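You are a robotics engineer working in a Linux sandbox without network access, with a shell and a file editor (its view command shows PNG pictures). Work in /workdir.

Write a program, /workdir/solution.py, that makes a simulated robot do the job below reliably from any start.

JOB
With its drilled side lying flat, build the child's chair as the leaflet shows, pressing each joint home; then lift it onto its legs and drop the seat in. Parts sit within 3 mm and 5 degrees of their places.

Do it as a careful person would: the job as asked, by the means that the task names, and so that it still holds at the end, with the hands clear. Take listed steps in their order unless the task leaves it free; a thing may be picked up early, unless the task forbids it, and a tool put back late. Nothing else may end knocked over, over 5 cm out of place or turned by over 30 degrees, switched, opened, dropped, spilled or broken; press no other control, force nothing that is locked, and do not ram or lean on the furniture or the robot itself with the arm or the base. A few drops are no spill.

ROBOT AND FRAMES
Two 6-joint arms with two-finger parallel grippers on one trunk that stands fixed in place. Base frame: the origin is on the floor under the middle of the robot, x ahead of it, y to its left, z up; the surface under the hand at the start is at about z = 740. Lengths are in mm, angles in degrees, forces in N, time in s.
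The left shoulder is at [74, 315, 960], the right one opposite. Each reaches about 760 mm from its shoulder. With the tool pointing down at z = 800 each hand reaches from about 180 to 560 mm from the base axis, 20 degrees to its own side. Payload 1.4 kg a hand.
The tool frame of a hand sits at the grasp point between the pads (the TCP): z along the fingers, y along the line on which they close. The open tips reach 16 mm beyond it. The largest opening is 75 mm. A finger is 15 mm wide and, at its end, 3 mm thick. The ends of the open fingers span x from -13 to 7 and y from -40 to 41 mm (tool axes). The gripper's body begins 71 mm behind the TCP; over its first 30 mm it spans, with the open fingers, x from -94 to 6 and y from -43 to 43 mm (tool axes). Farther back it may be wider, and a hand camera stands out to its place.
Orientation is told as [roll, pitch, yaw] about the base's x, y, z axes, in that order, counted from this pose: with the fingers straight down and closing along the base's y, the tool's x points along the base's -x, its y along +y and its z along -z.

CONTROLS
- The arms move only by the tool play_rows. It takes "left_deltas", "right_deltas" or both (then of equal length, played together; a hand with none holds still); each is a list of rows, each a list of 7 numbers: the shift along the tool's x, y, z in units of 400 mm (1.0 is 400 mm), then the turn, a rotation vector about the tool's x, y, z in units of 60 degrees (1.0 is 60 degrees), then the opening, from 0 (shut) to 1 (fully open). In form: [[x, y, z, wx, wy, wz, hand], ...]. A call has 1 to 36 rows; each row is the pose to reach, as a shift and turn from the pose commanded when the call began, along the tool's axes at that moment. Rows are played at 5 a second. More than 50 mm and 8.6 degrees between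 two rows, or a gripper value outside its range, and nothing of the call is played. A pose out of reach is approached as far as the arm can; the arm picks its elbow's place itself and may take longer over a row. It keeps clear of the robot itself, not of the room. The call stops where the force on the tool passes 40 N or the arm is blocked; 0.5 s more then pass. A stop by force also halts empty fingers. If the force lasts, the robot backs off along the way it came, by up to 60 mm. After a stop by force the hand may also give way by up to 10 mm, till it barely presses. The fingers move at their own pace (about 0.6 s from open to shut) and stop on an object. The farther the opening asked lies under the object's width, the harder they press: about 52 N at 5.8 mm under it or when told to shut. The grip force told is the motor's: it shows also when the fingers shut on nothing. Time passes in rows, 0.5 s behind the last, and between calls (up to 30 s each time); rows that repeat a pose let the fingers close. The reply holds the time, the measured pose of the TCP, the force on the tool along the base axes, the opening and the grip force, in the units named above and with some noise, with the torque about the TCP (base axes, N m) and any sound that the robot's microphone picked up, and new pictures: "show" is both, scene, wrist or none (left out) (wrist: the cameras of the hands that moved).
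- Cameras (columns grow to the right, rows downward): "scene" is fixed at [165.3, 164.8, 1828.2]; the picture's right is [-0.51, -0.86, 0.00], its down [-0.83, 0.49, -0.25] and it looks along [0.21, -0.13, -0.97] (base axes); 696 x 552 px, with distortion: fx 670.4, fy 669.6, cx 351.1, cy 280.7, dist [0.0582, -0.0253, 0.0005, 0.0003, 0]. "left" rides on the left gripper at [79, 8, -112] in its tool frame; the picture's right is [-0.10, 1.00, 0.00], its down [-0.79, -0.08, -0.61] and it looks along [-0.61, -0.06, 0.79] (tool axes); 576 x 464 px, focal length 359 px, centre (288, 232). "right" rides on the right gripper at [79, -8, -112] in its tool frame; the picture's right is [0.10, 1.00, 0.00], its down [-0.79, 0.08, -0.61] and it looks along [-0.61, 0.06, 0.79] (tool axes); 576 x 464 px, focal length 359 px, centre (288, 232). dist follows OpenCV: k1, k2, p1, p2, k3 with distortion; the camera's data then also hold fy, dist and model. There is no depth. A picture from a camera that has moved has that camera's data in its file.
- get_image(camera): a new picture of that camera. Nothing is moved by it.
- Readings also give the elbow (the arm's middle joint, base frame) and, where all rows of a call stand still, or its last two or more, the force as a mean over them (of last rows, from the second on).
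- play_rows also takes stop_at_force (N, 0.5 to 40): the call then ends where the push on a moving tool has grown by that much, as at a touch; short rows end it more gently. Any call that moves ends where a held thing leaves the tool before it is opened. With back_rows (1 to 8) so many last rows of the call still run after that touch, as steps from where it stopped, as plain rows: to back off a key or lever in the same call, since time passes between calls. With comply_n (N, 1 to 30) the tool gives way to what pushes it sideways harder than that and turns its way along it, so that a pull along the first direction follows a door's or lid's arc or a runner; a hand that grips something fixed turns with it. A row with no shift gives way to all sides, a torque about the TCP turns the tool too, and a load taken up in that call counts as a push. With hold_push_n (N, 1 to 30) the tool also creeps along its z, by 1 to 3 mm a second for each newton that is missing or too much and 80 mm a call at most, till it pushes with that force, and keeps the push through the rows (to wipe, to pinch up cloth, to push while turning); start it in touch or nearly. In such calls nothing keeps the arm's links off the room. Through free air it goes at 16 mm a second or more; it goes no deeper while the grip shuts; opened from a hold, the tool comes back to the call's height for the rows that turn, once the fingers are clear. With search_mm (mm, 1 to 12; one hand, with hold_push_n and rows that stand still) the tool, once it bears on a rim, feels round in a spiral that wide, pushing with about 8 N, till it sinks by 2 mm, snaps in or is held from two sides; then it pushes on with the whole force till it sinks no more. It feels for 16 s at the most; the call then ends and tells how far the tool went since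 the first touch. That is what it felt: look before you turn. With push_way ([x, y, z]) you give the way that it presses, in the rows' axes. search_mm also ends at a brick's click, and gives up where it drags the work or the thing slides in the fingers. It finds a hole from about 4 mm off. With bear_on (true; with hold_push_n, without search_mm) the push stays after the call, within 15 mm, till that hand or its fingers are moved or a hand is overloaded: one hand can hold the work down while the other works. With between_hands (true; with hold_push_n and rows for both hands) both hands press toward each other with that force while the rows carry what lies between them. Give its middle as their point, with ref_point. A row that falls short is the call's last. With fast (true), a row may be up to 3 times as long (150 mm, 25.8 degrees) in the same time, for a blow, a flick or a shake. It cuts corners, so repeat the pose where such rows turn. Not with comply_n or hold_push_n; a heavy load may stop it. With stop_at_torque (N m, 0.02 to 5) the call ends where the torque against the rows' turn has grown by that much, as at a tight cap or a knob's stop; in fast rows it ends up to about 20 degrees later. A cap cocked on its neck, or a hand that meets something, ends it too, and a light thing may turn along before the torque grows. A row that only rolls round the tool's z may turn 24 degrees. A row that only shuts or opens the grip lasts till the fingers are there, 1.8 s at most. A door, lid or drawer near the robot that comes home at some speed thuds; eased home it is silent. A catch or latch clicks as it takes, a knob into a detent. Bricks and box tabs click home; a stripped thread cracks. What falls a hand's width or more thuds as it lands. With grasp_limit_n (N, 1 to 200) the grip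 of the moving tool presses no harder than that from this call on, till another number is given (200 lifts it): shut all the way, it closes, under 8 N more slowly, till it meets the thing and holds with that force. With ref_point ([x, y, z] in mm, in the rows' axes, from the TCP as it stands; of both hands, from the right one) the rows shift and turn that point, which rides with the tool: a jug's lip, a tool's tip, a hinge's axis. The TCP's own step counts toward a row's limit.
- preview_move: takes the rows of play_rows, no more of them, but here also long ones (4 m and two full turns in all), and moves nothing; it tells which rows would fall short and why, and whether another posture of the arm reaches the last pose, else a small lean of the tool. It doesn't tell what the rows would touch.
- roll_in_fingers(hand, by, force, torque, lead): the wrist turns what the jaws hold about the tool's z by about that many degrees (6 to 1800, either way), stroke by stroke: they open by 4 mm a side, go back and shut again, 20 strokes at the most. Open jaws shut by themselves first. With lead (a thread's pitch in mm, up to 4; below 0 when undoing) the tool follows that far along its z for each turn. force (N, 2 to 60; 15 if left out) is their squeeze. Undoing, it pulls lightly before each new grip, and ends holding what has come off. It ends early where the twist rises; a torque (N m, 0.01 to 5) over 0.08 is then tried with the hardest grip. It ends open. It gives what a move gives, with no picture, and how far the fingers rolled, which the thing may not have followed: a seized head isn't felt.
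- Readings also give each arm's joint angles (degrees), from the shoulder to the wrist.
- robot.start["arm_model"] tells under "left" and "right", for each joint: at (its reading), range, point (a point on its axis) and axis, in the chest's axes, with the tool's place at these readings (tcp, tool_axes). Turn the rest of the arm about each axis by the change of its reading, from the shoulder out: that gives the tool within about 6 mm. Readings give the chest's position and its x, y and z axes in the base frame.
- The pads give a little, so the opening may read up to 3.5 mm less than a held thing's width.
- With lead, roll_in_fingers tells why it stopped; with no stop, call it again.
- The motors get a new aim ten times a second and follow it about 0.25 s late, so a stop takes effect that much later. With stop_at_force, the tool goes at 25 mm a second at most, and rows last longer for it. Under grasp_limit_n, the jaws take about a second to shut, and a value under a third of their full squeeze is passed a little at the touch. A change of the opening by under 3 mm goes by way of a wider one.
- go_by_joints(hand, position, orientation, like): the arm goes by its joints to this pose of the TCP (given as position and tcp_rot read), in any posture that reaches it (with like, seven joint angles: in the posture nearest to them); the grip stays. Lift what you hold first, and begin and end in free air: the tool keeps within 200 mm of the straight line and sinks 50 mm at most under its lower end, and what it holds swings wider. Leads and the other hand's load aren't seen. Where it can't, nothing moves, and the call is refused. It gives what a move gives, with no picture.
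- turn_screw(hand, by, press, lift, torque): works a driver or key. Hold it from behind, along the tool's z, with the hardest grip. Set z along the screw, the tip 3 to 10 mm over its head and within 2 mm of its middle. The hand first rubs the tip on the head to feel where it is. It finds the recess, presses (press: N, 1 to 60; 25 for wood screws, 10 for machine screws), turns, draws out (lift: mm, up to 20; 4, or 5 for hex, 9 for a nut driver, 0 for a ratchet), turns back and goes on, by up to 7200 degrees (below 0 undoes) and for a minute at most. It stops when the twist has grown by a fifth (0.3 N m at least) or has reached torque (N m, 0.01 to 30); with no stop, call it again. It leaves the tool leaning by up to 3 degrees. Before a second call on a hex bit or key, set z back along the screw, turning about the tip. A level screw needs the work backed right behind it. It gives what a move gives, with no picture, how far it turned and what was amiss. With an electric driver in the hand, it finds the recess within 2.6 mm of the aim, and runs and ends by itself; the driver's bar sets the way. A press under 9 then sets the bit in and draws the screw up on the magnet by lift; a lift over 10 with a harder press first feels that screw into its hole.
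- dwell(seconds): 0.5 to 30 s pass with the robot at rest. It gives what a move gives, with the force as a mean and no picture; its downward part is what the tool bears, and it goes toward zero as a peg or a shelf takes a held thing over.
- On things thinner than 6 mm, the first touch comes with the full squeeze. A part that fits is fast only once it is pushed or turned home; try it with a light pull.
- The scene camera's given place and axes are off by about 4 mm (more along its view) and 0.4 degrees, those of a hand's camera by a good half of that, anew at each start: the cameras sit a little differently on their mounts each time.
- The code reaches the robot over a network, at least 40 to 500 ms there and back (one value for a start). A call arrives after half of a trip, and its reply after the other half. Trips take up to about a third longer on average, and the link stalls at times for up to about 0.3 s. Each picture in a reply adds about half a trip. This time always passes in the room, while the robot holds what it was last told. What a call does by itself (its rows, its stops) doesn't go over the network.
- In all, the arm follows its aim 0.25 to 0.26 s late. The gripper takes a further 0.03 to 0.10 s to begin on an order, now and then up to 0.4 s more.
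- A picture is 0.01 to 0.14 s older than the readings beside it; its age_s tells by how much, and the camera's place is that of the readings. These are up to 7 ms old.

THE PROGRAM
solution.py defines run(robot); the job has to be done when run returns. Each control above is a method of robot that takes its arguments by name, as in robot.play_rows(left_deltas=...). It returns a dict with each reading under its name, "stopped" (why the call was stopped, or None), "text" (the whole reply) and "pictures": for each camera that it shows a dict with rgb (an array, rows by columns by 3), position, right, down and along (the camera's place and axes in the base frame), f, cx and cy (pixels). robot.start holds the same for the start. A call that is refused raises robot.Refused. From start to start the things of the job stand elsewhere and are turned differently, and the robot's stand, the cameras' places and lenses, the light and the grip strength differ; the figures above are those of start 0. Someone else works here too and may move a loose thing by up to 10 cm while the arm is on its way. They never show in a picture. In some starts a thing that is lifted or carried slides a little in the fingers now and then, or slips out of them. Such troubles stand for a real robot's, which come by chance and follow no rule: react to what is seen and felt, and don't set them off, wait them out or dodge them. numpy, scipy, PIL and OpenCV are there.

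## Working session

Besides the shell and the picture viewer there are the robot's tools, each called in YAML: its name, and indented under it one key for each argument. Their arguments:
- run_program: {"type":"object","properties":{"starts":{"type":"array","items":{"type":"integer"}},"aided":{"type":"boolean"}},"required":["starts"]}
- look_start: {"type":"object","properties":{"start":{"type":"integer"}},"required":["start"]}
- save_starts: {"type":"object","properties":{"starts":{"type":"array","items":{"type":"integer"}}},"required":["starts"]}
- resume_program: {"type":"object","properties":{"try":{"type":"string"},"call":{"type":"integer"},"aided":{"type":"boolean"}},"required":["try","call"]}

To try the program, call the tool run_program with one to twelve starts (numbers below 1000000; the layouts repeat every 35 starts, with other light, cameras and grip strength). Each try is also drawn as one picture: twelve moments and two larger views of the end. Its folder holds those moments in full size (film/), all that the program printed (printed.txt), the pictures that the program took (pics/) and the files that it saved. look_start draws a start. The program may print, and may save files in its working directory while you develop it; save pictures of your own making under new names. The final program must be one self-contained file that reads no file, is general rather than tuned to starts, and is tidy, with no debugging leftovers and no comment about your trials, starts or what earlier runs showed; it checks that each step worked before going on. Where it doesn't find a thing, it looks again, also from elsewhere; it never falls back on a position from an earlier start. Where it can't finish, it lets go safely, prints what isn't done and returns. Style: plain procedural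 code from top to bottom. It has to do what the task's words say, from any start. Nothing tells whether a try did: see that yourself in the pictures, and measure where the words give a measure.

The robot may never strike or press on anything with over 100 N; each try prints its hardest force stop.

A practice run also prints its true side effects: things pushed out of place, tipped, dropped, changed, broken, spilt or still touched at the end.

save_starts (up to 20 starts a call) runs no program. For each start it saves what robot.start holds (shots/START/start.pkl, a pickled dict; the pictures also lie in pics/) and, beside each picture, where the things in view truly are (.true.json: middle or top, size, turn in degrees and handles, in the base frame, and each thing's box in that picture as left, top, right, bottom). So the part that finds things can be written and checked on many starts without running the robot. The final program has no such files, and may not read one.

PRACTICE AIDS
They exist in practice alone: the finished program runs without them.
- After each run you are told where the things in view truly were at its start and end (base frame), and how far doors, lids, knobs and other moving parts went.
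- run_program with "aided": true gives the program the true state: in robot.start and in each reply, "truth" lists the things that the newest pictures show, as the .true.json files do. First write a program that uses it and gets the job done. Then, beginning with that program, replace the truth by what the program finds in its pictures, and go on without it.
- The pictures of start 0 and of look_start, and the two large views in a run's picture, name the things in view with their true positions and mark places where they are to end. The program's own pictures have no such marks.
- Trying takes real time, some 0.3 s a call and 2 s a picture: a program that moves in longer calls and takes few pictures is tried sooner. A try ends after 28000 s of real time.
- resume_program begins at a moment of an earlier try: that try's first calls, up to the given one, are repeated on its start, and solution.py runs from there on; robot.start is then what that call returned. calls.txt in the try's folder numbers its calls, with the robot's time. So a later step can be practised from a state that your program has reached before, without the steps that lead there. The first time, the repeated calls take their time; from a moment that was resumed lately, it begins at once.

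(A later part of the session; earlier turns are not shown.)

```bash
cd /workdir && grep -v -E " ease |view|cand" runs/029_start76/notes.txt | sed -n '/STEP stand_up/,$p' | cut -c1-260
```

```text
[1610s c475] STEP stand_up ()
[1610s c475] way? plan left 0.82 [ 0.   -0.53 -0.85] [-28. -34. 238.] [-30.27  55.6   86.27 -50.84 -75.16  85.76] [-41.6   34.46  50.24  73.75  23.27  41.64]
[1610s c475] hops 4 1407 [(0.2, 0.6, 0.7)] None
[1610s c475] plan lower left 0.82 17 [ 0.   -0.53 -0.85] [-28. -34. 238.] [-30.  62.  85. -56. -75.  86.] [-42.  32.  64.  63.  23.  42.]
[1656s c478] doubt [0.17 0.29 0.32]
[1660s c480] grasped lower 35.6 |lower T[411, -6, 749] y-91 t0 d[ 0.  -4.9  0. ]
[1665s c481] lifted |lower T[412, -6, 793] y-91 t0 d[-0.9 -4.4  0.9] [ 381.04  -44.29 1032.54] [-2.3  1.9 -9.4] (array([ 65.01,  18.2 , 100.52]), np.float64(9.217781856))
[1688s c484] hover [47.29 -1.69 -1.51 -0.37  0.7   0.37] |lower T[613, 432, 985] y-14 t89 d[ 4.6 -5.5  2.3]
[1695s c486] down [ 3.17  0.89 -0.33  0.15 -0.09  0.14] |lower T[611, 431, 940] y-14 t90 d[ 3.8 -5.   3.2]
[1702s c489] chair [585.24 309.57 940.04] 165.0
[1702s c489] CHECKPOINT chair set down
[1702s c489] CHECKPOINT stand_up
[1702s c489] STEP drop_seat_in ()
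[1702s c489] plan seat right 1.21 17 [ 0.9   0.32 -0.29] [-103.   -35.    -4.5] [-17.  45. 114. -31. -33.  80.] [ 65.  80.  14.  24.  53. 124.] [ 67.  80.  14.  27.  56. 127.]
[1725s c493] doubt [1.02 0.91 0.26]
[1734s c497] grasped seat 8.7 |seat T[682, -278, 806] y-88 t11 d[-6.6 -8.4  3.1]
[1741s c498] lifted |seat T[680, -281, 903] y-89 t14 d[ 2.8 -6.8 13.4] [ 581.66 -322.76  935.7 ] [-5.5  0.9 -1.5] (array([ 8.28, -1.47, 84.42]), np.float64(3.1324968))
[1766s c503] look [-1.    3.   -1.06 -1.05  1.83 -1.17] [0.58 0.35 0.27] |seat T[536, 321, 953] y-98 t0 d[-0.  -3.9 11.1] |lower T[612, 430, 941] y-14 t90 d[ 1.4 -4.6 -1. ]
[1770s c505] look [ 2.23  0.68 -0.15  0.91  0.7  -0.15] [0.49 0.3  0.23] |seat T[537, 320, 955] y-99 t1 d[ 0.4 -3.7 11.5] |lower T[612, 430, 941] y-14 t90 d[ 1.4 -4.6 -1. ]
[1770s c505] CHECKPOINT seat lined up
[1780s c509] threaded True [30.83 19.13  0.73 27.77 17.95  0.7  29.34 18.54  1.75] |seat T[564, 318, 957] y-104 t1 d[ 1.5 -4.6 11.3] |lower T[612, 430, 941] y-14 t90 d[ 2.5 -4.7 -1. ]
[1784s c511] look [1.71 0.19 0.89 0.76 0.22 0.89 1.37 0.2  0.86] [0.39 0.4  0.25] |seat T[578, 315, 950] y-104 t0 d[ 1.3 -4.4 11.4] |lower T[612, 430, 941] y-14 t90 d[ 2.4 -4.6 -0.9]
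[1788s c512] seat down 12.1 [ 0.37  2.13 -0.35 -0.32  2.11 -0.35 11.71  1.76 -0.29] |seat T[580, 316, 935] y-104 t4 d[ 1.9 -4.8 11. ]
[1788s c512] CHECKPOINT seat down
[1794s c514] seat tipped [-1.72  2.94  0.72 -1.67  3.32  0.72 14.84  2.41  0.38] |seat T[579, 315, 937] y-104 t5 d[ 2.1 -4.5 10.1]
[1799s c516] seat eased [-1.56  3.64 -0.36 -1.59  2.98 -0.36  8.37  3.05  0.22] |seat T[579, 315, 931] y-104 t2 d[ 1.6 -3.8 12.4]
[1803s c519] seat left [-4.37 -1.48  0.31 -0.02  0.08 -0.07] |seat T[577, 314, 928] y-104 t0 d[ 1.6 -4.3 11.3] |lower T[612, 430, 940] y-14 t90 d[ 1.6 -4.8  0. ]
[1832s c527] seat pushed 0.97 [-0.8  -0.13  0.24  0.01  0.24  0.27] |seat T[581, 315, 928] y-103 t0 d[ 1.2 -5.  11.4] |lower T[612, 429, 940] y-14 t90 d[ 1.6 -4.1  0.1]
[1832s c527] CHECKPOINT drop_seat_in
[1837s c528] wall 2897.24 cpu 279.0 rss 289
[1837s c528] CHECKPOINT end
```

```bash
cd /workdir && cat src/f_look.py
```

```text
# ---------------------------------------------------------------- looking around

JOB = {"setbacks": 0}
SURVEY = (((15, -8, 98, 78, 0, 0), (-30, -20, 112, 80, 0, 0)), ((-20, -15, 105, 80, 0, 0), (-3, -20, 112, 80, 0, 0)),
          ((-50, 0, 90, 75, 0, 0), (-20, 12, 80, 80, 0, 70)), ((-35, 12, 80, 80, 0, 70), (-25, 12, 80, 80, 0, -70)),
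          ((-15, 12, 80, 80, 0, -70), (20, -15, 105, 80, 0, 0)), ((60, -25, 85, 70, 0, 0), (45, 5, 85, 75, 0, 0)),
          ((100, -25, 85, 70, 0, 0), (-100, -25, 85, 70, 0, 0)), ((0, -40, 100, 80, 0, 0), (0, -40, 100, 80, 0, 0)))


def picture(robot, camera):
    return make_view(camera, robot.get_image(camera=camera)["pictures"][camera])


def view_in(reply, camera):
    return make_view(camera, reply["pictures"][camera])


def viewpoint(hand, points, distance, way):
    """Joint readings from which a hand's camera sees the points unhindered, looking about along way."""
    target, around, load = np.mean(points, axis=0), obstacles(hand), cargo(hand)
    shapes = [(where(n), THINGS[n]["solids"]) for n in bodies()] + present_arm(PARTNER[hand])
    for count, stretch, margin in ((700, 1.45, 55), (1500, 1.6, 42), (3000, 1.7, 30)):
        options = []
        for _ in range(count):
            yaw, lean, roll = RANDOM.uniform((-70, -25, -110), (70, 80, 110)) * DEG
            T, far = tool_pose((0, 0, 0), bearing(hand, target) + yaw, lean, roll), distance * RANDOM.uniform(0.95, stretch) ** 2
            sight = T[:3, :3] @ rot(0, RANDOM.uniform(-1, 1) * (55 - margin) * DEG) @ (-0.34, 0, 0.94)
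            T[:3, 3] = target - far * sight - T[:3, :3] @ THINGS[hand + " camera"]["T"][:3, 3]
            q = inverse(hand, T)
            if leeway(q) > 6 * DEG:
                cost = np.linalg.norm(sight - way) + np.log(far) + 0.08 * np.abs(q - ARMS[hand]["q"]).sum()
                options.append((cost, T, target - far * sight))
        for _, T, eye in sorted(options, key=lambda option: option[0]):
            q = joints_for(hand, T)
            if clearance(hand, q, around, margin, load) >= margin and (cast(shapes, eye, points - eye)[0] > 0.93).mean() > 0.6:
                return q
    return None


def downward(yaw, dip):
    return np.array([np.cos(yaw) * np.cos(dip), np.sin(yaw) * np.cos(dip), -np.sin(dip)])


def look_at(robot, hand, points, distance, swerve=0.0, dip=55 * DEG):
    """Takes a hand's camera to where it sees the points. Gives the view, or None."""
    points = np.atleast_2d(points)
    q = viewpoint(hand, points, distance, downward(bearing(hand, points[0]) + swerve, dip))
    return None if q is None else view_in(travel(robot, hand, q, "wrist"), hand)


def discover(views, name, solids, rests, turn, allowed):
    """Enters a thing where the views show it, unless it is known already."""
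    if name not in bodies():
        put(name, np.eye(4), np.zeros(6), solids=solids)
        T = best_fit(views, name, rests, turn, allowed)
        if T is None:
            THINGS[name]["lost"] = True
        else:
            put(name, T, lying(6, 1.5))
    return name in bodies()


def convex(mask):
    image = np.zeros(mask.shape, np.uint8)
    cv2.fillConvexPoly(image, cv2.convexHull(cv2.findNonZero(mask.astype(np.uint8))), 1)
    return image > 0


def calibrate(replies):
    """Learns from the wrist pictures of earlier replies, beginning with those that show the most."""
    shots = []
    for reply, hand in itertools.product(replies, SIDE):
        take_readings(reply)
        view = view_in(reply, hand)
        if THINGS[hand + " camera"].get("sighted", 0) < 3:
            THINGS[hand + " camera"]["sighted"] = THINGS[hand + " camera"].get("sighted", 0) + sight_fingers(view)
        shots.append((outline(view, parts_known())["weight"].sum(), reply, view))
    for _, reply, view in sorted(shots, key=lambda shot: -shot[0]):
        take_readings(reply)
        track(view)
    take_readings(replies[-1])
    return [view for _, _, view in shots]


def plug_marks(views, name):
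    """How pale a frame is at its holes: plugs show on the side that has none."""
    pale = []
    for view in views:
        seen, pixels = in_picture(view, apply(inv(view["T"]) @ where(name), np.c_[HOLES, np.full(6, 9)][None]))
        pale.extend(sample(view["kinds"], pixels)[seen & (sample(view["hidden"].astype(np.uint8), pixels) == 0), PALE])
    return np.mean(pale)


def enter_dowels(views):
    """The tray is nearly square: its dowels tell which way it lies."""
    def wood(T):
        masks = [silhouette(view, [(T @ shift(x, y, 25), DOWEL) for x, y in SOCKETS]) & ~view["hidden"] for view in views]
        return sum((view["kinds"][..., 3] * mask).sum() for view, mask in zip(views, masks)) / sum(m.sum() for m in masks)

    note('tray', [wood(where("tray") @ S) for S in turns(4)[:2]])  #DEV
    put("tray", max((where("tray") @ S for S in turns(4)[:2]), key=wood), lying(3, 1))
    for k, (x, y) in enumerate(SOCKETS):
        put(f"dowel {k}", shift(x, y, 25), spread(0.3, 0.5), "tray", DOWEL)


def enter_room(mat):
    """Notes the table's near edge and fences off the wall behind it and all beyond the parts that is not bare mat."""
    parts = grown(footprint([(where(n), THINGS[n]["solids"]) for n in parts_known()]), 22)
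    free = ~grown(~grown(mat | parts, 8), 8)
    JOB["table"], JOB["edge"] = convex(mat), GRID[np.argmax(mat.sum(1) > 40), 0, 0]
    first = np.searchsorted(GRID[:, 0, 0], JOB["edge"] + 150)
    ends = GRID[first + np.argmin(np.vstack([free[first:-1], np.zeros(free.shape[1], bool)]), axis=0), 0, 0]
    strips = [(ends[k:k + 10].min(), GRID[0, k, 1]) for k in range(0, len(ends), 10) if ends[k:k + 10].min() > JOB["edge"] + 160]
    runs = [np.array(list(run)).T for _, run in itertools.groupby(strips, lambda strip: (strip[0] // 30, strip[1] // 140))]
    wall = GRID[mat.sum(1) > 40, 0, 0][-1] - 10
    fence = [box((wall, wall + 300), 1200, (TABLE, 2000))]
    fence += [box((x.min(), wall), (y[0], y[-1] + 20), (TABLE, 1000)) for x, y in runs if x.min() < wall - 10]
    used, foreign = GRID[0, parts.any(0), 1], GRID[0, ~free[first - 40:first + 80].all(0), 1]
    fence += [box((JOB["edge"], wall), y, (TABLE, TABLE + 70))
              for y in ((-900, max(foreign[foreign < used[0]], default=-760)), (min(foreign[foreign > used[-1]], default=660), 900))]
    put("room", np.eye(4), np.zeros(6), solids=fence)
    note('edge', JOB['edge'], [tuple(s['corners'][0, :2].astype(int).tolist()) for s in fence], fence[-2]['corners'][-1, 1])  #DEV


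def digest(start, replies):
    """Finds all parts, and the errors of the arms, from the pictures of the survey."""
    views = [merged_scene([start] + replies)]
    for _ in range(2):
        table = convex(mat_map(views))
        for name, solids, height in (("seat", SEAT, 69), ("lower", FRAME, 9), ("upper", FRAME, 9)):
            discover(views, name, solids, [S @ shift(0, 0, TABLE + height) for S in turns(8)], np.pi / 4, table)
        if not parts_known():
            raise Mishap("no part of the chair is in sight")
        track(views[0])
        del views[1:]
        views += calibrate(replies)
        if len(parts_known()) == 3:
            break
    table = convex(mat_map(views))
    discover([v for v in views if v["camera"] != "right"], "tray", TRAY, [shift(0, 0, TABLE)], np.pi / 2, table)
    for k in (4, 5, 0, 1, 2, 3):
        rest = pose(rot(1, np.pi / 2), (0, 0, TABLE + RAIL_WIDTHS[k] / 2))
        discover([v for v in views if v["camera"] != "left"], f"rail {k}", RAILS[RAIL_WIDTHS[k]], [rest], np.pi, table)
    return views


def survey(robot):
    """Looks at the table from several sides, and from further ones if something is missing."""
    begin_belief(robot.start)
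    for offset in (0, 12, -12):
        replies = []
        for joints in SURVEY:
            rows = {hand: list(rows_along(hand, [ARMS[hand]["aim"], (q + offset * np.eye(6)[0]) * DEG], 44))
                    for hand, q in zip(SIDE, joints)}
            replies.append(play(robot, {hand: aims + aims[-1:] * SETTLING_ROWS for hand, aims in rows.items()}, "both"))
        _pk.dump((robot.start, replies), open('survey.pkl', 'wb'))  #DEV
        views = digest(robot.start, replies)
        missing = [name for name, thing in THINGS.items() if thing["lost"]]
        if not missing:
            break
    else:
        raise Mishap("not found: " + ", ".join(missing))
    conclude(views)


def conclude(views):
    note('plugs', plug_marks(views, "lower"), plug_marks(views, "upper"))  #DEV
    if plug_marks(views, "lower") > plug_marks(views, "upper"):
        THINGS["lower"], THINGS["upper"] = THINGS["upper"], THINGS["lower"]
    for k in range(6):
        relabel(f"rail {k}", pose(rot(0, np.pi * (where(f"rail {k}")[0, 2] > 0))))
    enter_dowels([view for view in views if view["camera"] == "left"])
    enter_room(mat_map(views))
    put("seat stand", where("seat"), np.zeros(6), solids=SEAT_STAND)


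def sees(view, name):
    """Whether a view shows a thing, a part fixed to it or the holder of a dowel about where it is expected."""
    shares = track(view)
    if is_dowel(name) and shares.get(THINGS[name]["parent"], 0) >= 0.5:
        return True
    return shares.get(name, max((share for part, share in shares.items() if rides_on(part, name)), default=0)) >= 0.5


def look_from_above(robot, point, distance, swerve=0.0):
    """A view of a point from the nearer hand that can have one."""
    for hand in sorted(SIDE, key=lambda hand: np.linalg.norm(point - shoulder(hand))):
        park(robot, PARTNER[hand])
        view = look_at(robot, hand, point + 20 * UP, distance, swerve, 65 * DEG)
        if view:
            return view
    return picture(robot, "scene")


def ways_to_lie(name):
    """The poses in which a thing may rest, how far it may be turned from these, and its symmetries."""
    solids = THINGS[name]["solids"]
    if solids is DOWEL or name.startswith("rail"):
        rests = [pose(rot(1, np.pi / 2)) @ S for S in turns(4)[:2]] if name.startswith("rail") else [pose(rot(1, np.pi / 2)), np.eye(4)]
        return ([shift(0, 0, TABLE - apply(T, solids[0]["corners"])[:, 2].min()) @ T for T in rests], np.pi,
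                [np.eye(4), pose(rot(0, np.pi))])
    if solids is TRAY:
        return [shift(0, 0, TABLE)], np.pi / 2, turns(4)
    return [S @ shift(0, 0, TABLE + (69 if solids is SEAT else 9)) for S in turns(8)], np.pi / 4, turns(1)


def find_again(robot, name, scene):
    """Looks for a loose thing, first about where it was, then all over the table and on top of other things."""
    last, (rests, turn, symmetries) = where(name), ways_to_lie(name)
    views, allowed = [scene], grown(JOB["table"], 20)
    for radius, swerve in ((160, 0), (300, 0.8), (1500, -0.8)):
        views.append(look_from_above(robot, last[:3, 3], 300, swerve))
        track(views[-1])
        tilt = (radius > 160 or JOB["setbacks"] > 2) and not is_dowel(name) and name not in ("lower", "tray")
        if THINGS["upper"]["parent"] == name:
            T = best_slide(views, name, min(radius, 300))
        else:
            T = best_fit(views, name, rests, turn, allowed & (np.linalg.norm(GRID - last[:2, 3], axis=2) < radius), tilt)
        if T is not None:
            put(name, min((T @ S for S in symmetries), key=lambda T: apart(T, last)[1]), spread(4, 3) if tilt else lying(4, 2))
            found = sees(look_from_above(robot, T[:3, 3], 230, -swerve), name)
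            note('found again', name, found, last[:3, 3], where(name)[:3, 3], truth(name))  #DEV
            if found:
                return
            allowed &= np.linalg.norm(GRID - T[:2, 3], axis=2) > 15
            THINGS[name]["lost"] = True


def review(robot):
    """Looks over the table with the arms out of the way, and finds what is no longer where it was."""
    for hand in SIDE:
        park(robot, hand)
    loose = [name for name in parts_known() if THINGS[name]["parent"] is None]
    for name in loose:
        loosen(name, lying(3, 1))
    scene = picture(robot, "scene")
    shares = track(scene)
    for name in loose:
        THINGS[name]["lost"] = THINGS[name]["suspect"] or shares.get(name, 1) < 0.5
    for name in sorted((name for name in THINGS if THINGS[name]["lost"]), key=lambda name: -THINGS[name]["solids"][0]["radius"]):
        find_again(robot, name, scene)
```

```bash
cd /workdir && cat src/d_zfind.py
```

```text
# ---------------------------------------------------------------- finding things

GRID = np.stack(np.meshgrid(np.arange(100, 1000, 2.0), np.arange(-760, 660, 2.0), indexing="ij"), -1)


def silhouette(view, shapes):
    """Which pixels of a view the shapes cover."""
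    image = np.zeros(view["rgb"].shape[:2], np.uint8)
    back = inv(view["T"])
    for T, solids in shapes:
        for s in solids:
            X = apply(back @ T, s["corners"])
            if (np.abs(X[:, :2]).max(1) > 1.1 * X[:, 2]).any():
                X = apply(back @ T, s["points"])
                X = X[np.abs(X[:, :2]).max(1) < 1.1 * X[:, 2]]
            if len(X):
                cv2.fillConvexPoly(image, cv2.convexHull(np.round(project(view, X) * 16).astype(np.int32)), 1, shift=4)
    return image


def grown(mask, cells):
    return cv2.dilate(mask.astype(np.uint8), np.ones((2 * cells + 1,) * 2)) > 0


def evidence(view, name, colour):
    """For each pixel: above 0 if it has this colour and no other thing explains it, below 0 on bare mat."""
    others = [(where(n), [s for s in THINGS[n]["solids"] if s["colour"] != OTHER and min(s["colour"], PALE) == colour])
              for n in bodies() if not rides_on(n, name)]
    bare = cv2.erode(1 - view["kinds"][..., 0], np.ones((3, 3)))
    return -2 * bare + view["kinds"][..., colour] * ~grown(silhouette(view, others), 2)


def slice_at(view, layer, height):
    """A picture layer carried onto a level plane, and where the view sees that plane."""
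    seen, pixels = in_picture(view, apply(inv(view["T"]), np.dstack([GRID, np.full(GRID.shape[:2], height)])))
    return sample(layer, pixels), seen & (sample(view["hidden"].astype(np.uint8), pixels) == 0)


def footprint(shapes, size=GRID.shape[:2], origin=GRID[0, 0]):
    """The shapes from above, drawn on a grid of 2 mm."""
    image = np.zeros(size, np.uint8)
    for T, solids in shapes:
        for s in solids:
            cells = (apply(T, s["corners"])[:, 1::-1] - origin[::-1]) / 2
            cv2.fillConvexPoly(image, cv2.convexHull(np.round(cells * 16).astype(np.int32)), 1, shift=4)
    return image > 0


def likely_poses(views, parts, rest, turn, allowed):
    """Scores and poses at which a thing may lie that rests in the pose rest, turned by up to turn."""
    corners = apply(rest, np.vstack([s["corners"] for solids, _ in parts for s in solids]))
    maps = []
    for _, layers in parts:
        values, seen = zip(*(slice_at(view, layer, corners[:, 2].max() - 3) for view, layer in zip(views, layers)))
        maps.append(((np.array(values) * seen).sum(0) / np.maximum(np.sum(seen, axis=0), 1)).astype(np.float32))
    half = int(np.linalg.norm(corners[:, :2], axis=1).max() / 2) + 6
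    best, best_yaw = np.zeros(GRID.shape[:2], np.float32), np.zeros(GRID.shape[:2])
    for yaw in np.arange(0, turn, max(3 * DEG, 3 / half)):
        score = 0
        for (solids, _), values in zip(parts, maps):
            body = footprint([(pose(rot(2, yaw)) @ rest, solids)], (2 * half + 1,) * 2, np.full(2, -2.0 * half))
            rim = grown(body, 4) & ~body
            kernel = (body / body.sum() - 0.4 * rim / rim.sum()) / len(parts)
            score = score + cv2.filter2D(values, -1, kernel.astype(np.float32)) * allowed
        best_yaw[score > best] = yaw
        best = np.maximum(best, score)
    poses, least = [], max(0.3, 0.7 * best.max())
    while best.max() > least and len(poses) < 5:
        cell = np.unravel_index(best.argmax(), best.shape)
        poses.append((best[cell], pose(rot(2, best_yaw[cell]), (*GRID[cell], 0)) @ rest))
        best[np.linalg.norm(GRID - GRID[cell], axis=2) < 30] = 0
        best[footprint([(poses[-1][1], solids) for solids, _ in parts])] = 0
    return poses


def covered(views, parts, T):
    """The evidence that a thing covers in the views, and how many pixels that is."""
    total = np.zeros(2)
    for solids, layers in parts:
        for view, layer in zip(views, layers):
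            mask = silhouette(view, [(T, solids)]) & ~view["hidden"]
            total += np.array([cv2.mean(layer, mask)[0], 1]) * cv2.countNonZero(mask)
    return total


def best_fit(views, name, rests, turn, allowed, tilt=0):
    """The pose, out of those that the rests give, in which a thing explains the views best, or None."""
    solids = [s for s in THINGS[name]["solids"] if s["colour"] != OTHER][:1 if name == "tray" else 4]
    parts = [([s for s in solids if min(s["colour"], PALE) == colour], [evidence(view, name, colour) for view in views])
             for colour in {min(s["colour"], PALE) for s in solids}]
    size = max(s["radius"] for s in solids)
    fits = []
    for rest in rests:
        for promise, T in likely_poses(views, parts, rest, turn, allowed):
            score = covered(views, parts, T)
            for step in np.geomspace(10, 1, 250 if tilt else 120):
                v = RANDOM.normal(size=6) * (1, 1, tilt, tilt / size, tilt / size, 1 / size) * step * RANDOM.integers(0, 2, 6)
                other = pose(twist(v)[:3, :3] @ T[:3, :3], T[:3, 3] + v[:3])
                score, T = max((score, T), (covered(views, parts, other), other), key=lambda pair: pair[0][0])
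            note('    cand', name, T[:3, 3], heading(T) / DEG, promise, score[0], score[0] / (score[1] + 1))  #DEV
            if score[0] > (0.3, 0.6)[len(solids) > 1] * score[1] + 10:
                fits.append((promise * score[0] ** 2 / score[1], T))
    return max(fits, key=lambda fit: fit[0])[1] if fits else None


def best_slide(views, name, reach):
    """The pose, slid and turned on the table, in which a tall assembly explains the views best."""
    T, marks = where(name), {DARK: [], PALE: []}
    pivot = apply(T, heft(name)[0])
    for S, solids in cargo(name):
        for s in solids:
            if s["colour"] in marks and solids is not DOWEL:
                marks[s["colour"]].extend(apply(T @ S, 0.15 * s["middle"] + 0.85 * s["points"][::11]) - pivot)
    layers = [(view, np.array(points), evidence(view, name, colour)) for view in views for colour, points in marks.items()]
    best = np.zeros((1, 3))
    for width, count in ((1, 20000), (0.1, 100), (0.03, 100)):
        moves = np.repeat(best, count, axis=0)
        moves += RANDOM.uniform(-width, width, moves.shape) * (reach, reach, reach / 250)
        turnings, score = Rotation.from_rotvec(moves * UP).as_matrix(), 0
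        for view, points, layer in layers:
            moved = np.einsum("nij,mj->nmi", turnings, points) + (pivot + moves * (1 - UP))[:, None]
            seen, pixels = in_picture(view, apply(inv(view["T"]), moved))
            score += (sample(layer * ~view["hidden"], pixels) * seen).sum(1)
        best = moves[np.argsort(-score)[:30]]
    return pose(rot(2, best[0, 2]), pivot + best[0] * (1 - UP)) @ shift(*-pivot) @ T


def merged_scene(replies):
    """One scene view out of those of several replies, with the arms left out where possible."""
    rgb = weight = 0
    for reply in replies:
        take_readings(reply)
        view = make_view("scene", reply["pictures"]["scene"])
        shown = ~view["hidden"][..., None] + np.float32(1e-4)
        rgb, weight = rgb + shown * view["rgb"], weight + shown
    return dict(view, hidden=weight[..., 0] < 1, **sorted_pixels("scene", rgb / weight))


def mat_map(views):
    """Where any of the views shows the bare mat."""
    mat = np.zeros(GRID.shape[:2], bool)
    for view in views:
        values, seen = slice_at(view, view["green"].astype(np.float32), TABLE)
        mat |= ~grown(~(seen & (values > 0.5)), 2)
    return grown(mat, 2)
```

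```bash
cd /workdir && cat src/e_motion.py
```

```text
# ---------------------------------------------------------------- keeping clear

REST = {hand: np.array([60 * s, -25, 85, 70, 0, 0]) * DEG for hand, s in SIDE.items()}
LEVERS = np.array([550, 550, 450, 300, 250, 170])


def placed(shapes):
    """Solids with their poses and bounding boxes, ready for collision tests."""
    pairs = [(T, s) for T, solids in shapes for s in solids]
    corners = [apply(T, s["corners"]) for T, s in pairs]
    return pairs, np.array([c.min(0) for c in corners]).reshape(-1, 3), np.array([c.max(0) for c in corners]).reshape(-1, 3)


def gap_between(these, those, enough):
    """The least distance between two sets of placed solids, if it is under enough."""
    least = enough
    boxes = np.maximum(these[1][:, None] - those[2], those[1] - these[2][:, None]).max(2)
    for i, j in np.argwhere(boxes < enough):
        if boxes[i, j] < least and least > 0:
            (A, a), (B, b) = these[0][i], those[0][j]
            for M, points, planes in ((inv(B) @ A, a["points"], b["planes"]), (inv(A) @ B, b["points"], a["planes"])):
                planes = planes @ M
                least = min(least, (planes[:, :3] @ points.T + planes[:, 3:]).max(0).min())
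    return least


def obstacles(hand, ignore="", parked=False, more=()):
    """All that an arm has to keep clear of, with the other arm as it stands or as it is parked."""
    shapes = [(where(n), THINGS[n]["solids"]) for n in bodies() if not rides_on(n, ignore) and not rides_on(n, hand)]
    other = PARTNER[hand]
    return placed(shapes + list(more) + (arm_shapes(other, REST[other], 0) if parked else present_arm(other)))


def cargo(carrier):
    """What rides on a hand or a part, the part included, in the carrier's frame."""
    back = inv(where(carrier))
    return [(back @ where(n), THINGS[n]["solids"]) for n in bodies() if rides_on(n, carrier)]


def clearance(hand, q, around, enough, load=(), opening=None):
    """How far the arm at these readings, with its load, stays from the obstacles and the table.
    The fingers and the load may come nearer than the rest, so they count as farther off."""
    wrist, tcp = ((T[:3, 3] - shoulder(hand)) @ rot(2, q[0]) for T in chain(hand, q)[5:])
    if leeway(q) < 0 or wrist[0] < 60 or np.linalg.norm(tcp) < 180:
        return -1.0
    shapes = arm_shapes(hand, true_joints(hand, q), ARMS[hand]["gap"] if opening is None else opening)
    carried = [(shapes[0][0] @ T, solids) for T, solids in load]
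    least = gap_between(placed(carried), placed(shapes[1:4]), enough) if carried else enough
    if q[2] > 115 * DEG:
        least = gap_between(placed(shapes[:1]), placed(shapes[3:4]), least)
    for mine, grace in ((placed(shapes[:4]), 0), (placed(shapes[4:] + carried), 7)):
        least = grace + gap_between(mine, around, min(least - grace, mine[1][:, 2].min() - TABLE))
        if least <= grace:
            return -1.0
    return least


def sag(hand, q, point, weight):
    """How far the soft joints give under a weight at a point of the tool's frame."""
    frames = chain(hand, q)
    return torques(frames, apply(frames[6], point), -UP * weight) / STIFFNESS


def overload(hand, q, point, weight):
    """Over 1 where a weight holds the tool so far below its aim that no call may end there."""
    if weight < 4:
        return 0
    return (apart(forward(hand, q), forward(hand, q - sag(hand, q, point, weight))) / MOST_LAG).max()


def wrench(hand, q, point, weight):
    """The torque, in N mm, with which a weight tries to turn between the pads."""
    return abs(np.cross(point, forward(hand, q)[2, :3])[1]) * weight if weight > 2 else 0


def sweep(a, b):
    """About how far the hand moves between two sets of joint angles."""
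    return np.linalg.norm((b - a) * LEVERS, axis=-1)


def joint_line(a, b, step):
    return np.linspace(a, b, int(sweep(a, b) / step) + 2)


def connect(start, goal, free, hints, rounds):
    """Grows random trees of free joint angles from both ends till they meet. Gives the way, or None."""
    trees = [[[start]], [[goal]]]

    def grow(tree, target):
        way = tree[np.argmin(sweep(np.array([way[-1] for way in tree]), target))]
        for q in joint_line(way[-1], target, 20)[1:]:
            if not free(q):
                return way, False
            way = way + [q]
            tree.append(way)
        return way, True

    for k in range(rounds):
        mine, other = trees[k % 2], trees[1 - k % 2]
        target = mine[RANDOM.integers(len(mine))][-1] + RANDOM.normal(size=6) * RANDOM.choice((25, 80, 200)) / LEVERS
        size = len(mine)
        way, _ = grow(mine, np.clip(hints[k] if k < len(hints) else target, LOW + DEG, HIGH - DEG))
        if len(mine) > size:
            back, met = grow(other, way[-1])
            if met:
                return (way + back[-2::-1])[::1 - 2 * (k % 2)]
    return None


def shortened(way, free):
    """The corners that are left of a way when all are cut that can be."""
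    way = np.vstack([way[0]] + [joint_line(a, b, 21)[1:] for a, b in zip(way, way[1:])])
    corners = [0]
    while corners[-1] < len(way) - 1:
        i = corners[-1]
        leaps = np.unique(np.geomspace(1, len(way) - 1 - i, 9).round().astype(int))[::-1]
        corners.append(next(i + n for n in leaps if n == 1 or all(map(free, RANDOM.permutation(joint_line(way[i], way[i + n], 20))))))
    return way[corners]


def find_way(hand, start, goal, around, load, burden, opening):
    """Joint angles to pass through, so that an arm and its load get to the goal without touching; or None."""
    ends = [(q, clearance(hand, q, around, 30, load, opening)) for q in (start, goal)]
    if ends[1][1] < 0:
        return None
    most_wrench = max(100, wrench(hand, start, *burden), wrench(hand, goal, *burden)) + 50

    def free(q):
        need = min([margin] + [room - 2 + margin / 200 * sweep(q, end) for end, room in ends])
        return (wrench(hand, q, *burden) < most_wrench and overload(hand, q, *burden) < 1.4
                and (need <= 0 or clearance(hand, q, around, max(need, 8), load, opening) >= need))

    hints = [inverse(hand, shift(0, 0, height) @ forward(hand, q)) for height in (50, 120, 220) for q in (start, goal)]
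    for margin, rounds in ((28, 250), (20, 500), (14, 1500)):
        way = connect(start, goal, free, [goal, start] + hints + [REST[hand]] * 2, rounds)
        if way:
            ways = [shortened(way, free)]
            if len(ways[0]) > 2:
                ways.append(shortened(ways[0][::-1], free)[::-1])
            return list(min(ways, key=lambda way: (sweep(way[:-1], way[1:]) + 100).sum())[1:])
    return None


def route(hand, goal):
    arm = ARMS[hand]
    way = find_way(hand, np.clip(arm["q"], LOW, HIGH), goal, obstacles(hand), cargo(hand), arm["burden"], max(arm["gap"], arm["opening"]))
    if way is None:
        raise Mishap(f"the {hand} arm finds no free way")
    return way


# ---------------------------------------------------------------- moving

TREMOR = np.array([0.35, 0.75, -0.8, 0.55, -0.5, 0.55]) * DEG
SETTLING_ROWS = 5
HEARD = {"snap": False, "pop": False}


def rows_along(hand, way, pace):
    """Joint aims along a way, at most pace mm apart at the tool, setting off and arriving gently."""
    fine = np.vstack([joint_line(a, b, 20) for a, b in zip(way, way[1:])])
    poses = [forward(hand, q) for q in fine]
    steps = [max(d, a / DEG * 5.8) for d, a in map(apart, poses, poses[1:])]
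    gone = np.r_[0, np.cumsum(np.maximum(steps, np.abs(np.diff(fine, axis=0)).max(1) / DEG * 5))]
    n = int(gone[-1] / pace + min(2.5, gone[-1] / 8)) + 1
    speed = np.minimum(np.minimum(np.arange(n), np.arange(n)[::-1]) + 0.6, 2.5)
    return np.array([np.interp(np.cumsum(speed) / speed.sum() * gone[-1], gone, joint) for joint in fine.T]).T


def play(robot, aims, show="none", **options):
    """Plays joint aims for one hand or both. Gives the last reply; its "short" tells whether it ended early."""
    for hand in aims:
        if ARMS[hand]["adrift"]:
            reset_aim(robot, hand)
    longest = max(len(rows) for rows in aims.values())
    for first in range(0, longest, 36):
        deltas = {}
        for hand, rows in aims.items():
            arm = ARMS[hand]
            part = [rows[min(k, len(rows) - 1)] for k in range(first, min(first + 36, longest))]
            back = inv(forward(hand, arm["aim"]))
            deltas[hand + "_deltas"] = [(untwist(back @ forward(hand, q)) / spread(400, 60)).tolist() + [arm["opening"] / 75]
                                        for q in part]
            arm["aim"] = part[-1]
        reply = robot.play_rows(show=show if first + 36 >= longest else "none", **deltas, **options)
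        take_readings(reply)
        for sound in HEARD:
            HEARD[sound] |= sound in reply["text"]
        reply["short"] = bool(reply["stopped"]) or "out of reach" in reply["text"]
        if reply["short"]:
            for hand in aims:
                ARMS[hand].update(aim=ARMS[hand]["q"] - sag(hand, ARMS[hand]["q"], *ARMS[hand]["burden"]), adrift=True)
            break
    return reply


def aim_at(hand, q):
    """The aim at which the joints come to rest at these readings, under the hand's burden."""
    return np.clip(q + ARMS[hand]["bias"] - sag(hand, q, *ARMS[hand]["burden"]), LOW + np.array([1, 1, -6, 1, 1, 1]) * DEG, HIGH - DEG)


def has_lost(hand):
    arm = ARMS[hand]
    return arm["holds"] and arm["gap"] < arm["width"] - 3


def feel_hold(hand):
    if has_lost(hand):
        raise Mishap(f"{ARMS[hand]['holds']} has slipped out of the fingers")


def reset_aim(robot, hand):
    """Rows count from the commanded pose, which a stop leaves uncertain; this commands it outright."""
    arm = ARMS[hand]
    T = forward(hand, arm["aim"])
    angles = Rotation.from_matrix(T[:3, :3] @ rot(1, -np.pi)).as_euler("xyz", degrees=True)
    with contextlib.suppress(robot.Refused):
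        reply = robot.go_by_joints(hand=hand, position=T[:3, 3].tolist(), orientation=angles.tolist())
        take_readings(reply)
        arm["adrift"] = bool(reply["stopped"])


def in_calls(hand, rows):
    """Cuts aims into calls that end where the load does not overtax the arm, hurrying through where it does."""
    burden = ARMS[hand]["burden"]
    easy = np.array([k + 1 for k, q in enumerate(rows) if overload(hand, q + sag(hand, q, *burden), *burden) < 0.95] + [len(rows)])
    first = 0
    while first < len(rows):
        last = max(easy[easy > first][0], max(easy[easy <= first + 36], default=0))
        places = np.linspace(first - 1, last - 1, min(last - first, 36) + 1)[1:]
        yield np.array([np.interp(places, np.arange(len(rows)), joint) for joint in np.transpose(rows)]).T
        first = last


def travel(robot, hand, goal, show="none"):
    for _ in range(3):
        way, rows = [ARMS[hand]["q"]] + route(hand, goal), [ARMS[hand]["aim"]]
        pace = 38 / (1 + ARMS[hand]["burden"][1] / 5) if ARMS[hand]["holds"] else 44
        for a, b in zip(way, way[1:]):
            rows.extend(rows_along(hand, rows[-1:] + [aim_at(hand, q) for q in joint_line(a, b, 80)[1:]], pace))
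        calls = list(in_calls(hand, rows[1:] + rows[-1:] * SETTLING_ROWS * (show != "none")))
        for call in calls:
            reply = play(robot, {hand: call}, show if call is calls[-1] else "none")
            if reply["short"]:
                break
        else:
            return reply
        feel_hold(hand)
    raise Mishap(f"the {hand} arm is held up on its way")


def park(robot, hand):
    if np.abs(ARMS[hand]["q"] - REST[hand]).max() > 5 * DEG:
        travel(robot, hand, REST[hand])


def straight(hand, T, pace):
    """Aims that take the tool straight to a pose, by about pace mm a row."""
    A = forward(hand, ARMS[hand]["aim"])
    v = untwist(inv(A) @ forward(hand, aim_at(hand, joints_for(hand, T))))
    n = int((np.linalg.norm(v[:3]) + 200 * np.linalg.norm(v[3:])) / pace) + 2
    return [inverse(hand, A @ twist(v * k / n)) for k in range(1, n + 1)]


def trembling(rows):
    """Adds a dying tremor, which works the joints loose from their friction."""
    sizes = [1.3] * len(rows) + [1.2, 1.1, 1.0, 0.8, 0]
    rows = rows + rows[-1:] * 5
    return [q + TREMOR * size * (-1) ** (len(rows) - k) for k, (q, size) in enumerate(zip(rows, sizes))]


def glide(robot, hand, T, show="none", pace=14):
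    rows = straight(hand, T, pace)
    return play(robot, {hand: rows + rows[-1:] * (show != "none")}, show)


def ease(robot, hand, T, show="none", learn=0.0, pace=7):
    """Goes straight and exactly to a pose. In free air it may learn from how far off the joints end."""
    goal, learn = joints_for(hand, T), learn * min(1, 0.35 + ARMS[hand]["burden"][1] / 3)
    reply = play(robot, {hand: trembling(straight(hand, T, pace))}, show)
    if not reply["short"]:
        ARMS[hand]["bias"] = np.clip(ARMS[hand]["bias"] + learn * (goal - ARMS[hand]["q"]), -5 * DEG, 5 * DEG)
    note('ease', hand, where(hand)[:3, 3] - T[:3, 3], (ARMS[hand]['q'] - goal) / DEG, 'bias', ARMS[hand]['bias'] / DEG, 'F', ARMS[hand]['force'])  #DEV
    return reply


def stir(robot, hand, T, point, radius):
    """Bears down lightly through a point of the load and feels round a pose in a widening spiral."""
    give = sag(hand, ARMS[hand]["q"], apply(inv(where(hand)), point), 1.8)
    poses = [shift(*rot(2, 0.8 * k)[:, 0] * radius * min(k / 22, (27 - k) / 5)) @ T for k in range(28)]
    play(robot, {hand: trembling(straight(hand, T, 7) + [aim_at(hand, joints_for(hand, P)) + give for P in poses])})


def set_jaws(robot, hand, opening):
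    ARMS[hand]["opening"] = min(opening, 75)
    return play(robot, {hand: [ARMS[hand]["aim"]] * 2})


def press(robot, hand, point, force):
    """Presses straight down through a point that the hand or its load already touches, and lets up again."""
    arm = ARMS[hand]
    rest, give = arm["aim"], sag(hand, arm["q"], apply(inv(where(hand)), point), force)
    rows = list(rows_along(hand, [rest, rest + give / max(1, np.abs(give / MOST_GIVE).max())], 25))
    play(robot, {hand: rows + rows[-1:] * 5})
    felt = arm["force"][2]
    note('press', force, arm['force'], where(hand)[:3, 3])  #DEV
    play(robot, {hand: rows_along(hand, [arm["aim"], rest], 30)})
    return felt
```

```bash
cd /workdir && cat dev/sum.sh; dev/sum.sh 029 200
```

```text
#!/bin/bash
for d in /workdir/runs/$1_*; do echo "== $(basename $d)"; grep -E "AMISS|AGAIN|heard.*pop|STIR|SLID|SETBACK|ASTRAY|Trace|Error|>> stop|thud|found again|seat pushed|pressed|wall|REVIEW \['" $d/notes.txt | cut -c1-${2:-170}; done
== 029_start100
[275s c81] STIR
[453s c143] REVIEW ['rail 5']
[469s c147] found again rail 5 True [ 362.31 -595.72  763.89] [ 361.88 -596.52  764.01] |-
[589s c178] NOT SLID rail 2
[1525s c477] pressed [ 0.05  0.12  0.08  0.12 -0.11  0.2 ]
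[1571s c482] SLID lower [np.float64(0.89)]
[1586s c484]    >> heard: thud, thud, thud | stopped in row 20 (right hand): the held thing left the tool; the commanded pose is now the measured one
[1586s c484] SETBACK stand_up () lower has slipped out of the fingers
[1609s c491] found again lower False [ 526.13  135.82 1362.28] [ 714.41  142.15 1362.29] |lower T[476, 89, 749] y-22 t0 d[238.4  53.1 613.3]
[1623s c493] found again lower False [ 526.13  135.82 1362.28] [ 714.36  141.25 1362.29] |lower T[476, 89, 749] y-22 t0 d[238.4  52.3 613.3]
[1637s c495] found again lower False [ 526.13  135.82 1362.28] [ 713.23  141.71 1362.29] |lower T[476, 89, 749] y-22 t0 d[237.2  52.7 613.3]
[1673s c496] SETBACK stand_up () lower is not where it was
[1673s c496] REVIEW ['lower']
[1700s c500] found again lower False [ 713.23  141.71 1362.29] [ 710.08  136.73 1362.29] |lower T[476, 89, 749] y-22 t0 d[234.1  47.7 613.3]
[1716s c502] found again lower False [ 713.23  141.71 1362.29] [ 704.96  112.64 1362.29] |lower T[476, 89, 749] y-22 t0 d[229.   23.6 613.3]
[1732s c505] found again lower False [ 713.23  141.71 1362.29] [ 984.71  285.12 1362.29] |lower T[476, 89, 749] y-22 t0 d[508.7 196.1 613.3]
[1732s c505] SETBACK stand_up () the chair cannot be stood where an arm can bring the seat
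[1732s c508] found again lower False [ 984.71  285.12 1362.29] [1071.54  454.92 1362.29] |lower T[476, 89, 749] y-22 t0 d[595.5 365.9 613.3]
[1732s c510] found again lower False [ 984.71  285.12 1362.29] [1075.32  518.52 1362.29] |lower T[476, 89, 749] y-22 t0 d[599.3 429.5 613.3]
[1788s c512] found again lower False [ 984.71  285.12 1362.29] [ 814.02  847.51 1362.29] |lower T[476, 89, 749] y-22 t0 d[338.  758.5 613.3]
[1788s c512] SETBACK stand_up () the chair cannot be stood where an arm can bring the seat
[1788s c512] REVIEW ['lower']
[1838s c517] found again lower False [ 814.02  847.51 1362.29] [ 609.76 1086.67 1362.29] |lower T[476, 89, 749] y-22 t0 d[133.8 997.7 613.3]
[1856s c519] found again lower False [ 814.02  847.51 1362.29] [ 345.35  645.37 1362.29] |lower T[476, 89, 749] y-22 t0 d[-130.6  556.4  613.3]
[1863s c520] SETBACK stand_up () the left arm finds no free way
[1871s c521] SETBACK stand_up () the left arm finds no free way
[1877s c523] wall 3002.5 cpu 511.34 rss 519
== 029_start101
[229s c59] STIR
[365s c102] STIR
[945s c282] SETBACK fit_rail (4,) rail 4 is not where it was
[949s c283] REVIEW ['lower']
[981s c288] found again lower True [ 425.98 -164.78  749.05] [ 426.02 -164.77  749.  ] |lower T[418, -162, 749] y-90 t0 d[ 8.  -2.8 -0. ]
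[1098s c325] STIR
[1160s c343] STIR
[1618s c494] pressed [ 0.02 -0.01  0.44  0.02 -0.06 -0.14]
[1892s c555] seat pushed 1.0 [-0.09 -0.58 -0.57  0.02 -0.05  0.13] |seat T[446, 196, 928] y-97 t0 d[ 8.6 -2.6 10.8] |lower T[462, 314, 940] y-7 t90 d[ 8.8 -2.1  0.2]
[1898s c556] wall 3011.92 cpu 294.61 rss 290
== 029_start70
[144s c32] STIR
[399s c118] SLID rail 0 [np.float64(0.74)]
[462s c138] SETBACK fit_rail (1,) too little of rail 1 is in sight
[464s c139] REVIEW ['rail 1']
[484s c143] found again rail 1 True [ 301.02 -160.85  758.02] [ 301.26 -160.77  758.  ] |rail 1 T[303, -159, 758] y-93 t90 d[-1.7 -1.8 -0. ]
[730s c206] SETBACK fit_rail (3,) rail 3 is not where it was
[730s c206] REVIEW ['rail 3']
[751s c210] found again rail 3 True [ 335.07 -305.83  749.02] [ 402.65 -274.29  749.  ] |rail 3 T[403, -272, 749] y-94 t90 d[-0.3 -2.3  0. ]
[1014s c288] SETBACK fit_rail (4,) too little of rail 4 is in sight
[1017s c289] REVIEW ['rail 4']
[1043s c294] found again rail 4 True [ 286.48 -402.36  763.97] [ 286.63 -402.67  763.82] |rail 4 T[290, -400, 764] y148 t90 d[-3.4 -2.7 -0.2]
[1172s c330] STIR
[1554s c458] pressed [-0.32 -0.09  0.45 -0.04 -0.01 -0.04]
[1754s c493]    >> stopped in row 36 (right hand): the arm was blocked; the commanded pose is now the measured one
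[1830s c519] seat pushed 0.86 [ 0.16 -0.06 -0.42 -0.2  -0.04 -0.15] |seat T[457, 320, 928] y-60 t0 d[-0.7 -1.2 10.8] |lower T[400, 424, 940] y30 t90 d[-1.2 -0.9  0.1]
[1834s c520] wall 2971.8 cpu 355.75 rss 290
== 029_start71
[150s c35] STIR
[198s c50] STIR
[504s c155] SETBACK fit_rail (2,) no arm can take rail 2 to its dowel
[645s c193]    >> stopped in row 9 (right hand): the held thing left the tool; the commanded pose is now the measured one
[645s c193] SETBACK fit_rail (3,) rail 3 has slipped out of the fingers
[661s c198] found again rail 3 True [ 314.23 -359.28  788.87] [ 312.06 -358.26  749.  ] |rail 3 T[313, -352, 749] y-90 t90 d[-0.9 -6.3 -0. ]
[780s c234] SLID rail 5 [np.float64(0.88)]
[1485s c478] pressed [-0.19 -0.2   0.39  0.03 -0.04 -0.15]
[1684s c527] seat pushed 0.99 [-0.32 -0.44 -0.34 -0.26 -0.13  0.11] |seat T[484, 239, 928] y-97 t0 d[-2.5 -5.6 10.9] |lower T[501, 357, 940] y-7 t90 d[-2.5 -5.3 -0. ]
[1690s c528] wall 2596.56 cpu 284.27 rss 288
== 029_start72
[142s c30] STIR
[1052s c301] STIR
[1450s c432] pressed [-0.15 -0.1   0.43 -0.   -0.05 -0.02]
[1752s c500] seat pushed 0.99 [ 0.37 -0.83 -0.47  0.03  0.02 -0.08] |seat T[465, 324, 928] y-64 t0 d[-1.6  1.6 10.3] |lower T[414, 433, 940] y26 t90 d[-2.2  0.7 -0.3]
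[1756s c501] wall 2783.71 cpu 314.65 rss 288
== 029_start73
[208s c47] STIR
[1012s c268] NOT SLID rail 4
[1016s c270] SLID rail 4 [np.float64(0.48), np.float64(0.25), np.float64(-0.2), np.float64(0.23), np.float64(-0.12), np.float64(0.29), np.float64(-0.15)]
[1016s c270] AGAIN rail 4
[1242s c335] STIR
[1625s c449] pressed [-0.02 -0.28  0.21  0.03 -0.04 -0.03]
[1700s c458] SLID lower [np.float64(0.75)]
[1790s c480] SLID seat [np.float64(1.0)]
[1866s c506] SETBACK drop_seat_in () the seat does not go in
[1882s c509]    >> stopped in row 36 (right hand): the arm was blocked; the commanded pose is now the measured one
[1908s c517] SETBACK drop_seat_in () seat is not where it was
[1908s c517] REVIEW ['seat']
[1931s c521] found again seat True [ 656.53 -343.42  817.25] [ 656.5  -345.79  808.99] |seat T[661, -338, 797] y-89 t0 d[-4.5 -7.8 12. ]
[1931s c521] SETBACK drop_seat_in () no arm can take the seat to the chair
[1936s c523] SETBACK drop_seat_in () no arm can take the seat to the chair
[1936s c524] SETBACK drop_seat_in () no arm can take the seat to the chair
[1936s c525] SETBACK drop_seat_in () no arm can take the seat to the chair
[1936s c525] wall 2863.98 cpu 286.43 rss 287
== 029_start74
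[830s c258] SETBACK fit_rail (5,) rail 5 is not where it was
[834s c259] REVIEW ['lower']
[865s c264] found again lower True [393.61 -96.33 749.13] [393.73 -96.12 749.01] |lower T[395, -99, 749] y-89 t0 d[-1.3  2.9  0. ]
[1113s c348] STIR
[1256s c397] STIR
[1306s c413] STIR
[1353s c428] STIR
[1420s c445] SLID upper [np.float64(0.99)]
[1530s c490] pressed [-0.09 -0.1   0.27  0.07 -0.04 -0.16]
[1725s c538] seat pushed 0.97 [-0.58 -0.03  0.04 -0.2   0.07  0.26] |seat T[482, 230, 928] y-94 t0 d[-1.5  4.4 11.3] |lower T[493, 350, 940] y-4 t90 d[-1.1  3.   0.1]
[1731s c539] wall 2739.91 cpu 302.99 rss 287
== 029_start75
[170s c37] STIR
[488s c134] REVIEW ['rail 4']
[511s c139] found again rail 4 True [ 295.54 -510.75  763.93] [ 294.69 -511.68  764.  ] |-
[1624s c456] pressed [-0.08 -0.02  0.46  0.06 -0.1   0.07]
[1834s c502] seat pushed 0.99 [-0.68 -0.43 -0.18  0.04  0.14  0.59] |seat T[493, 218, 928] y-98 t0 d[-6.8 -1.9 11. ] |lower T[514, 335, 940] y-8 t90 d[-7.9 -1.2  0.1]
[1838s c503] wall 2801.43 cpu 281.19 rss 287
== 029_start76
[97s c15]    >> stopped in row 13 (right hand): the held thing left the tool; the commanded pose is now the measured one
[97s c15] SETBACK lay_out_side () lower has slipped out of the fingers
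[122s c20] found again lower True [394.12 -14.49 790.61] [412.56  -9.22 748.99] |lower T[412, -4, 749] y-90 t0 d[ 0.6 -5.2 -0. ]
[298s c79] STIR
[1085s c311] STIR
[1196s c345] STIR
[1610s c475] pressed [-0.27  0.05  0.55 -0.03 -0.03  0.22]
[1832s c527] seat pushed 0.97 [-0.8  -0.13  0.24  0.01  0.24  0.27] |seat T[581, 315, 928] y-103 t0 d[ 1.2 -5.  11.4] |lower T[612, 429, 940] y-14 t90 d[ 1.6 -4.1  0.1]
[1837s c528] wall 2897.24 cpu 279.0 rss 289
== 029_start99
[153s c33] STIR
[729s c203]    >> heard: thud
[729s c203] SETBACK fit_rail (3,) rail 3 has slipped out of the fingers
[730s c204]    >> stopped in row 1 (right hand): the held thing left the tool; the commanded pose is now the measured one
[747s c209] found again rail 3 True [ 339.21 -260.84  796.33] [ 342.1  -261.19  749.  ] |rail 3 T[351, -256, 749] y-91 t90 d[-8.9 -5.2  0. ]
[1259s c358] STIR
[1634s c483] pressed [-0.41 -0.29  0.58  0.04 -0.12 -0.07]
[1917s c548] seat pushed 1.0 [-0.08 -1.43 -0.48 -0.19 -0.13 -0.08] |seat T[493, 50, 928] y-84 t0 d[-6.4 -5.4 10.7] |lower T[482, 170, 940] y6 t90 d[-5.9 -5.4  0.1]
[1922s c549] wall 3003.38 cpu 346.99 rss 287
```

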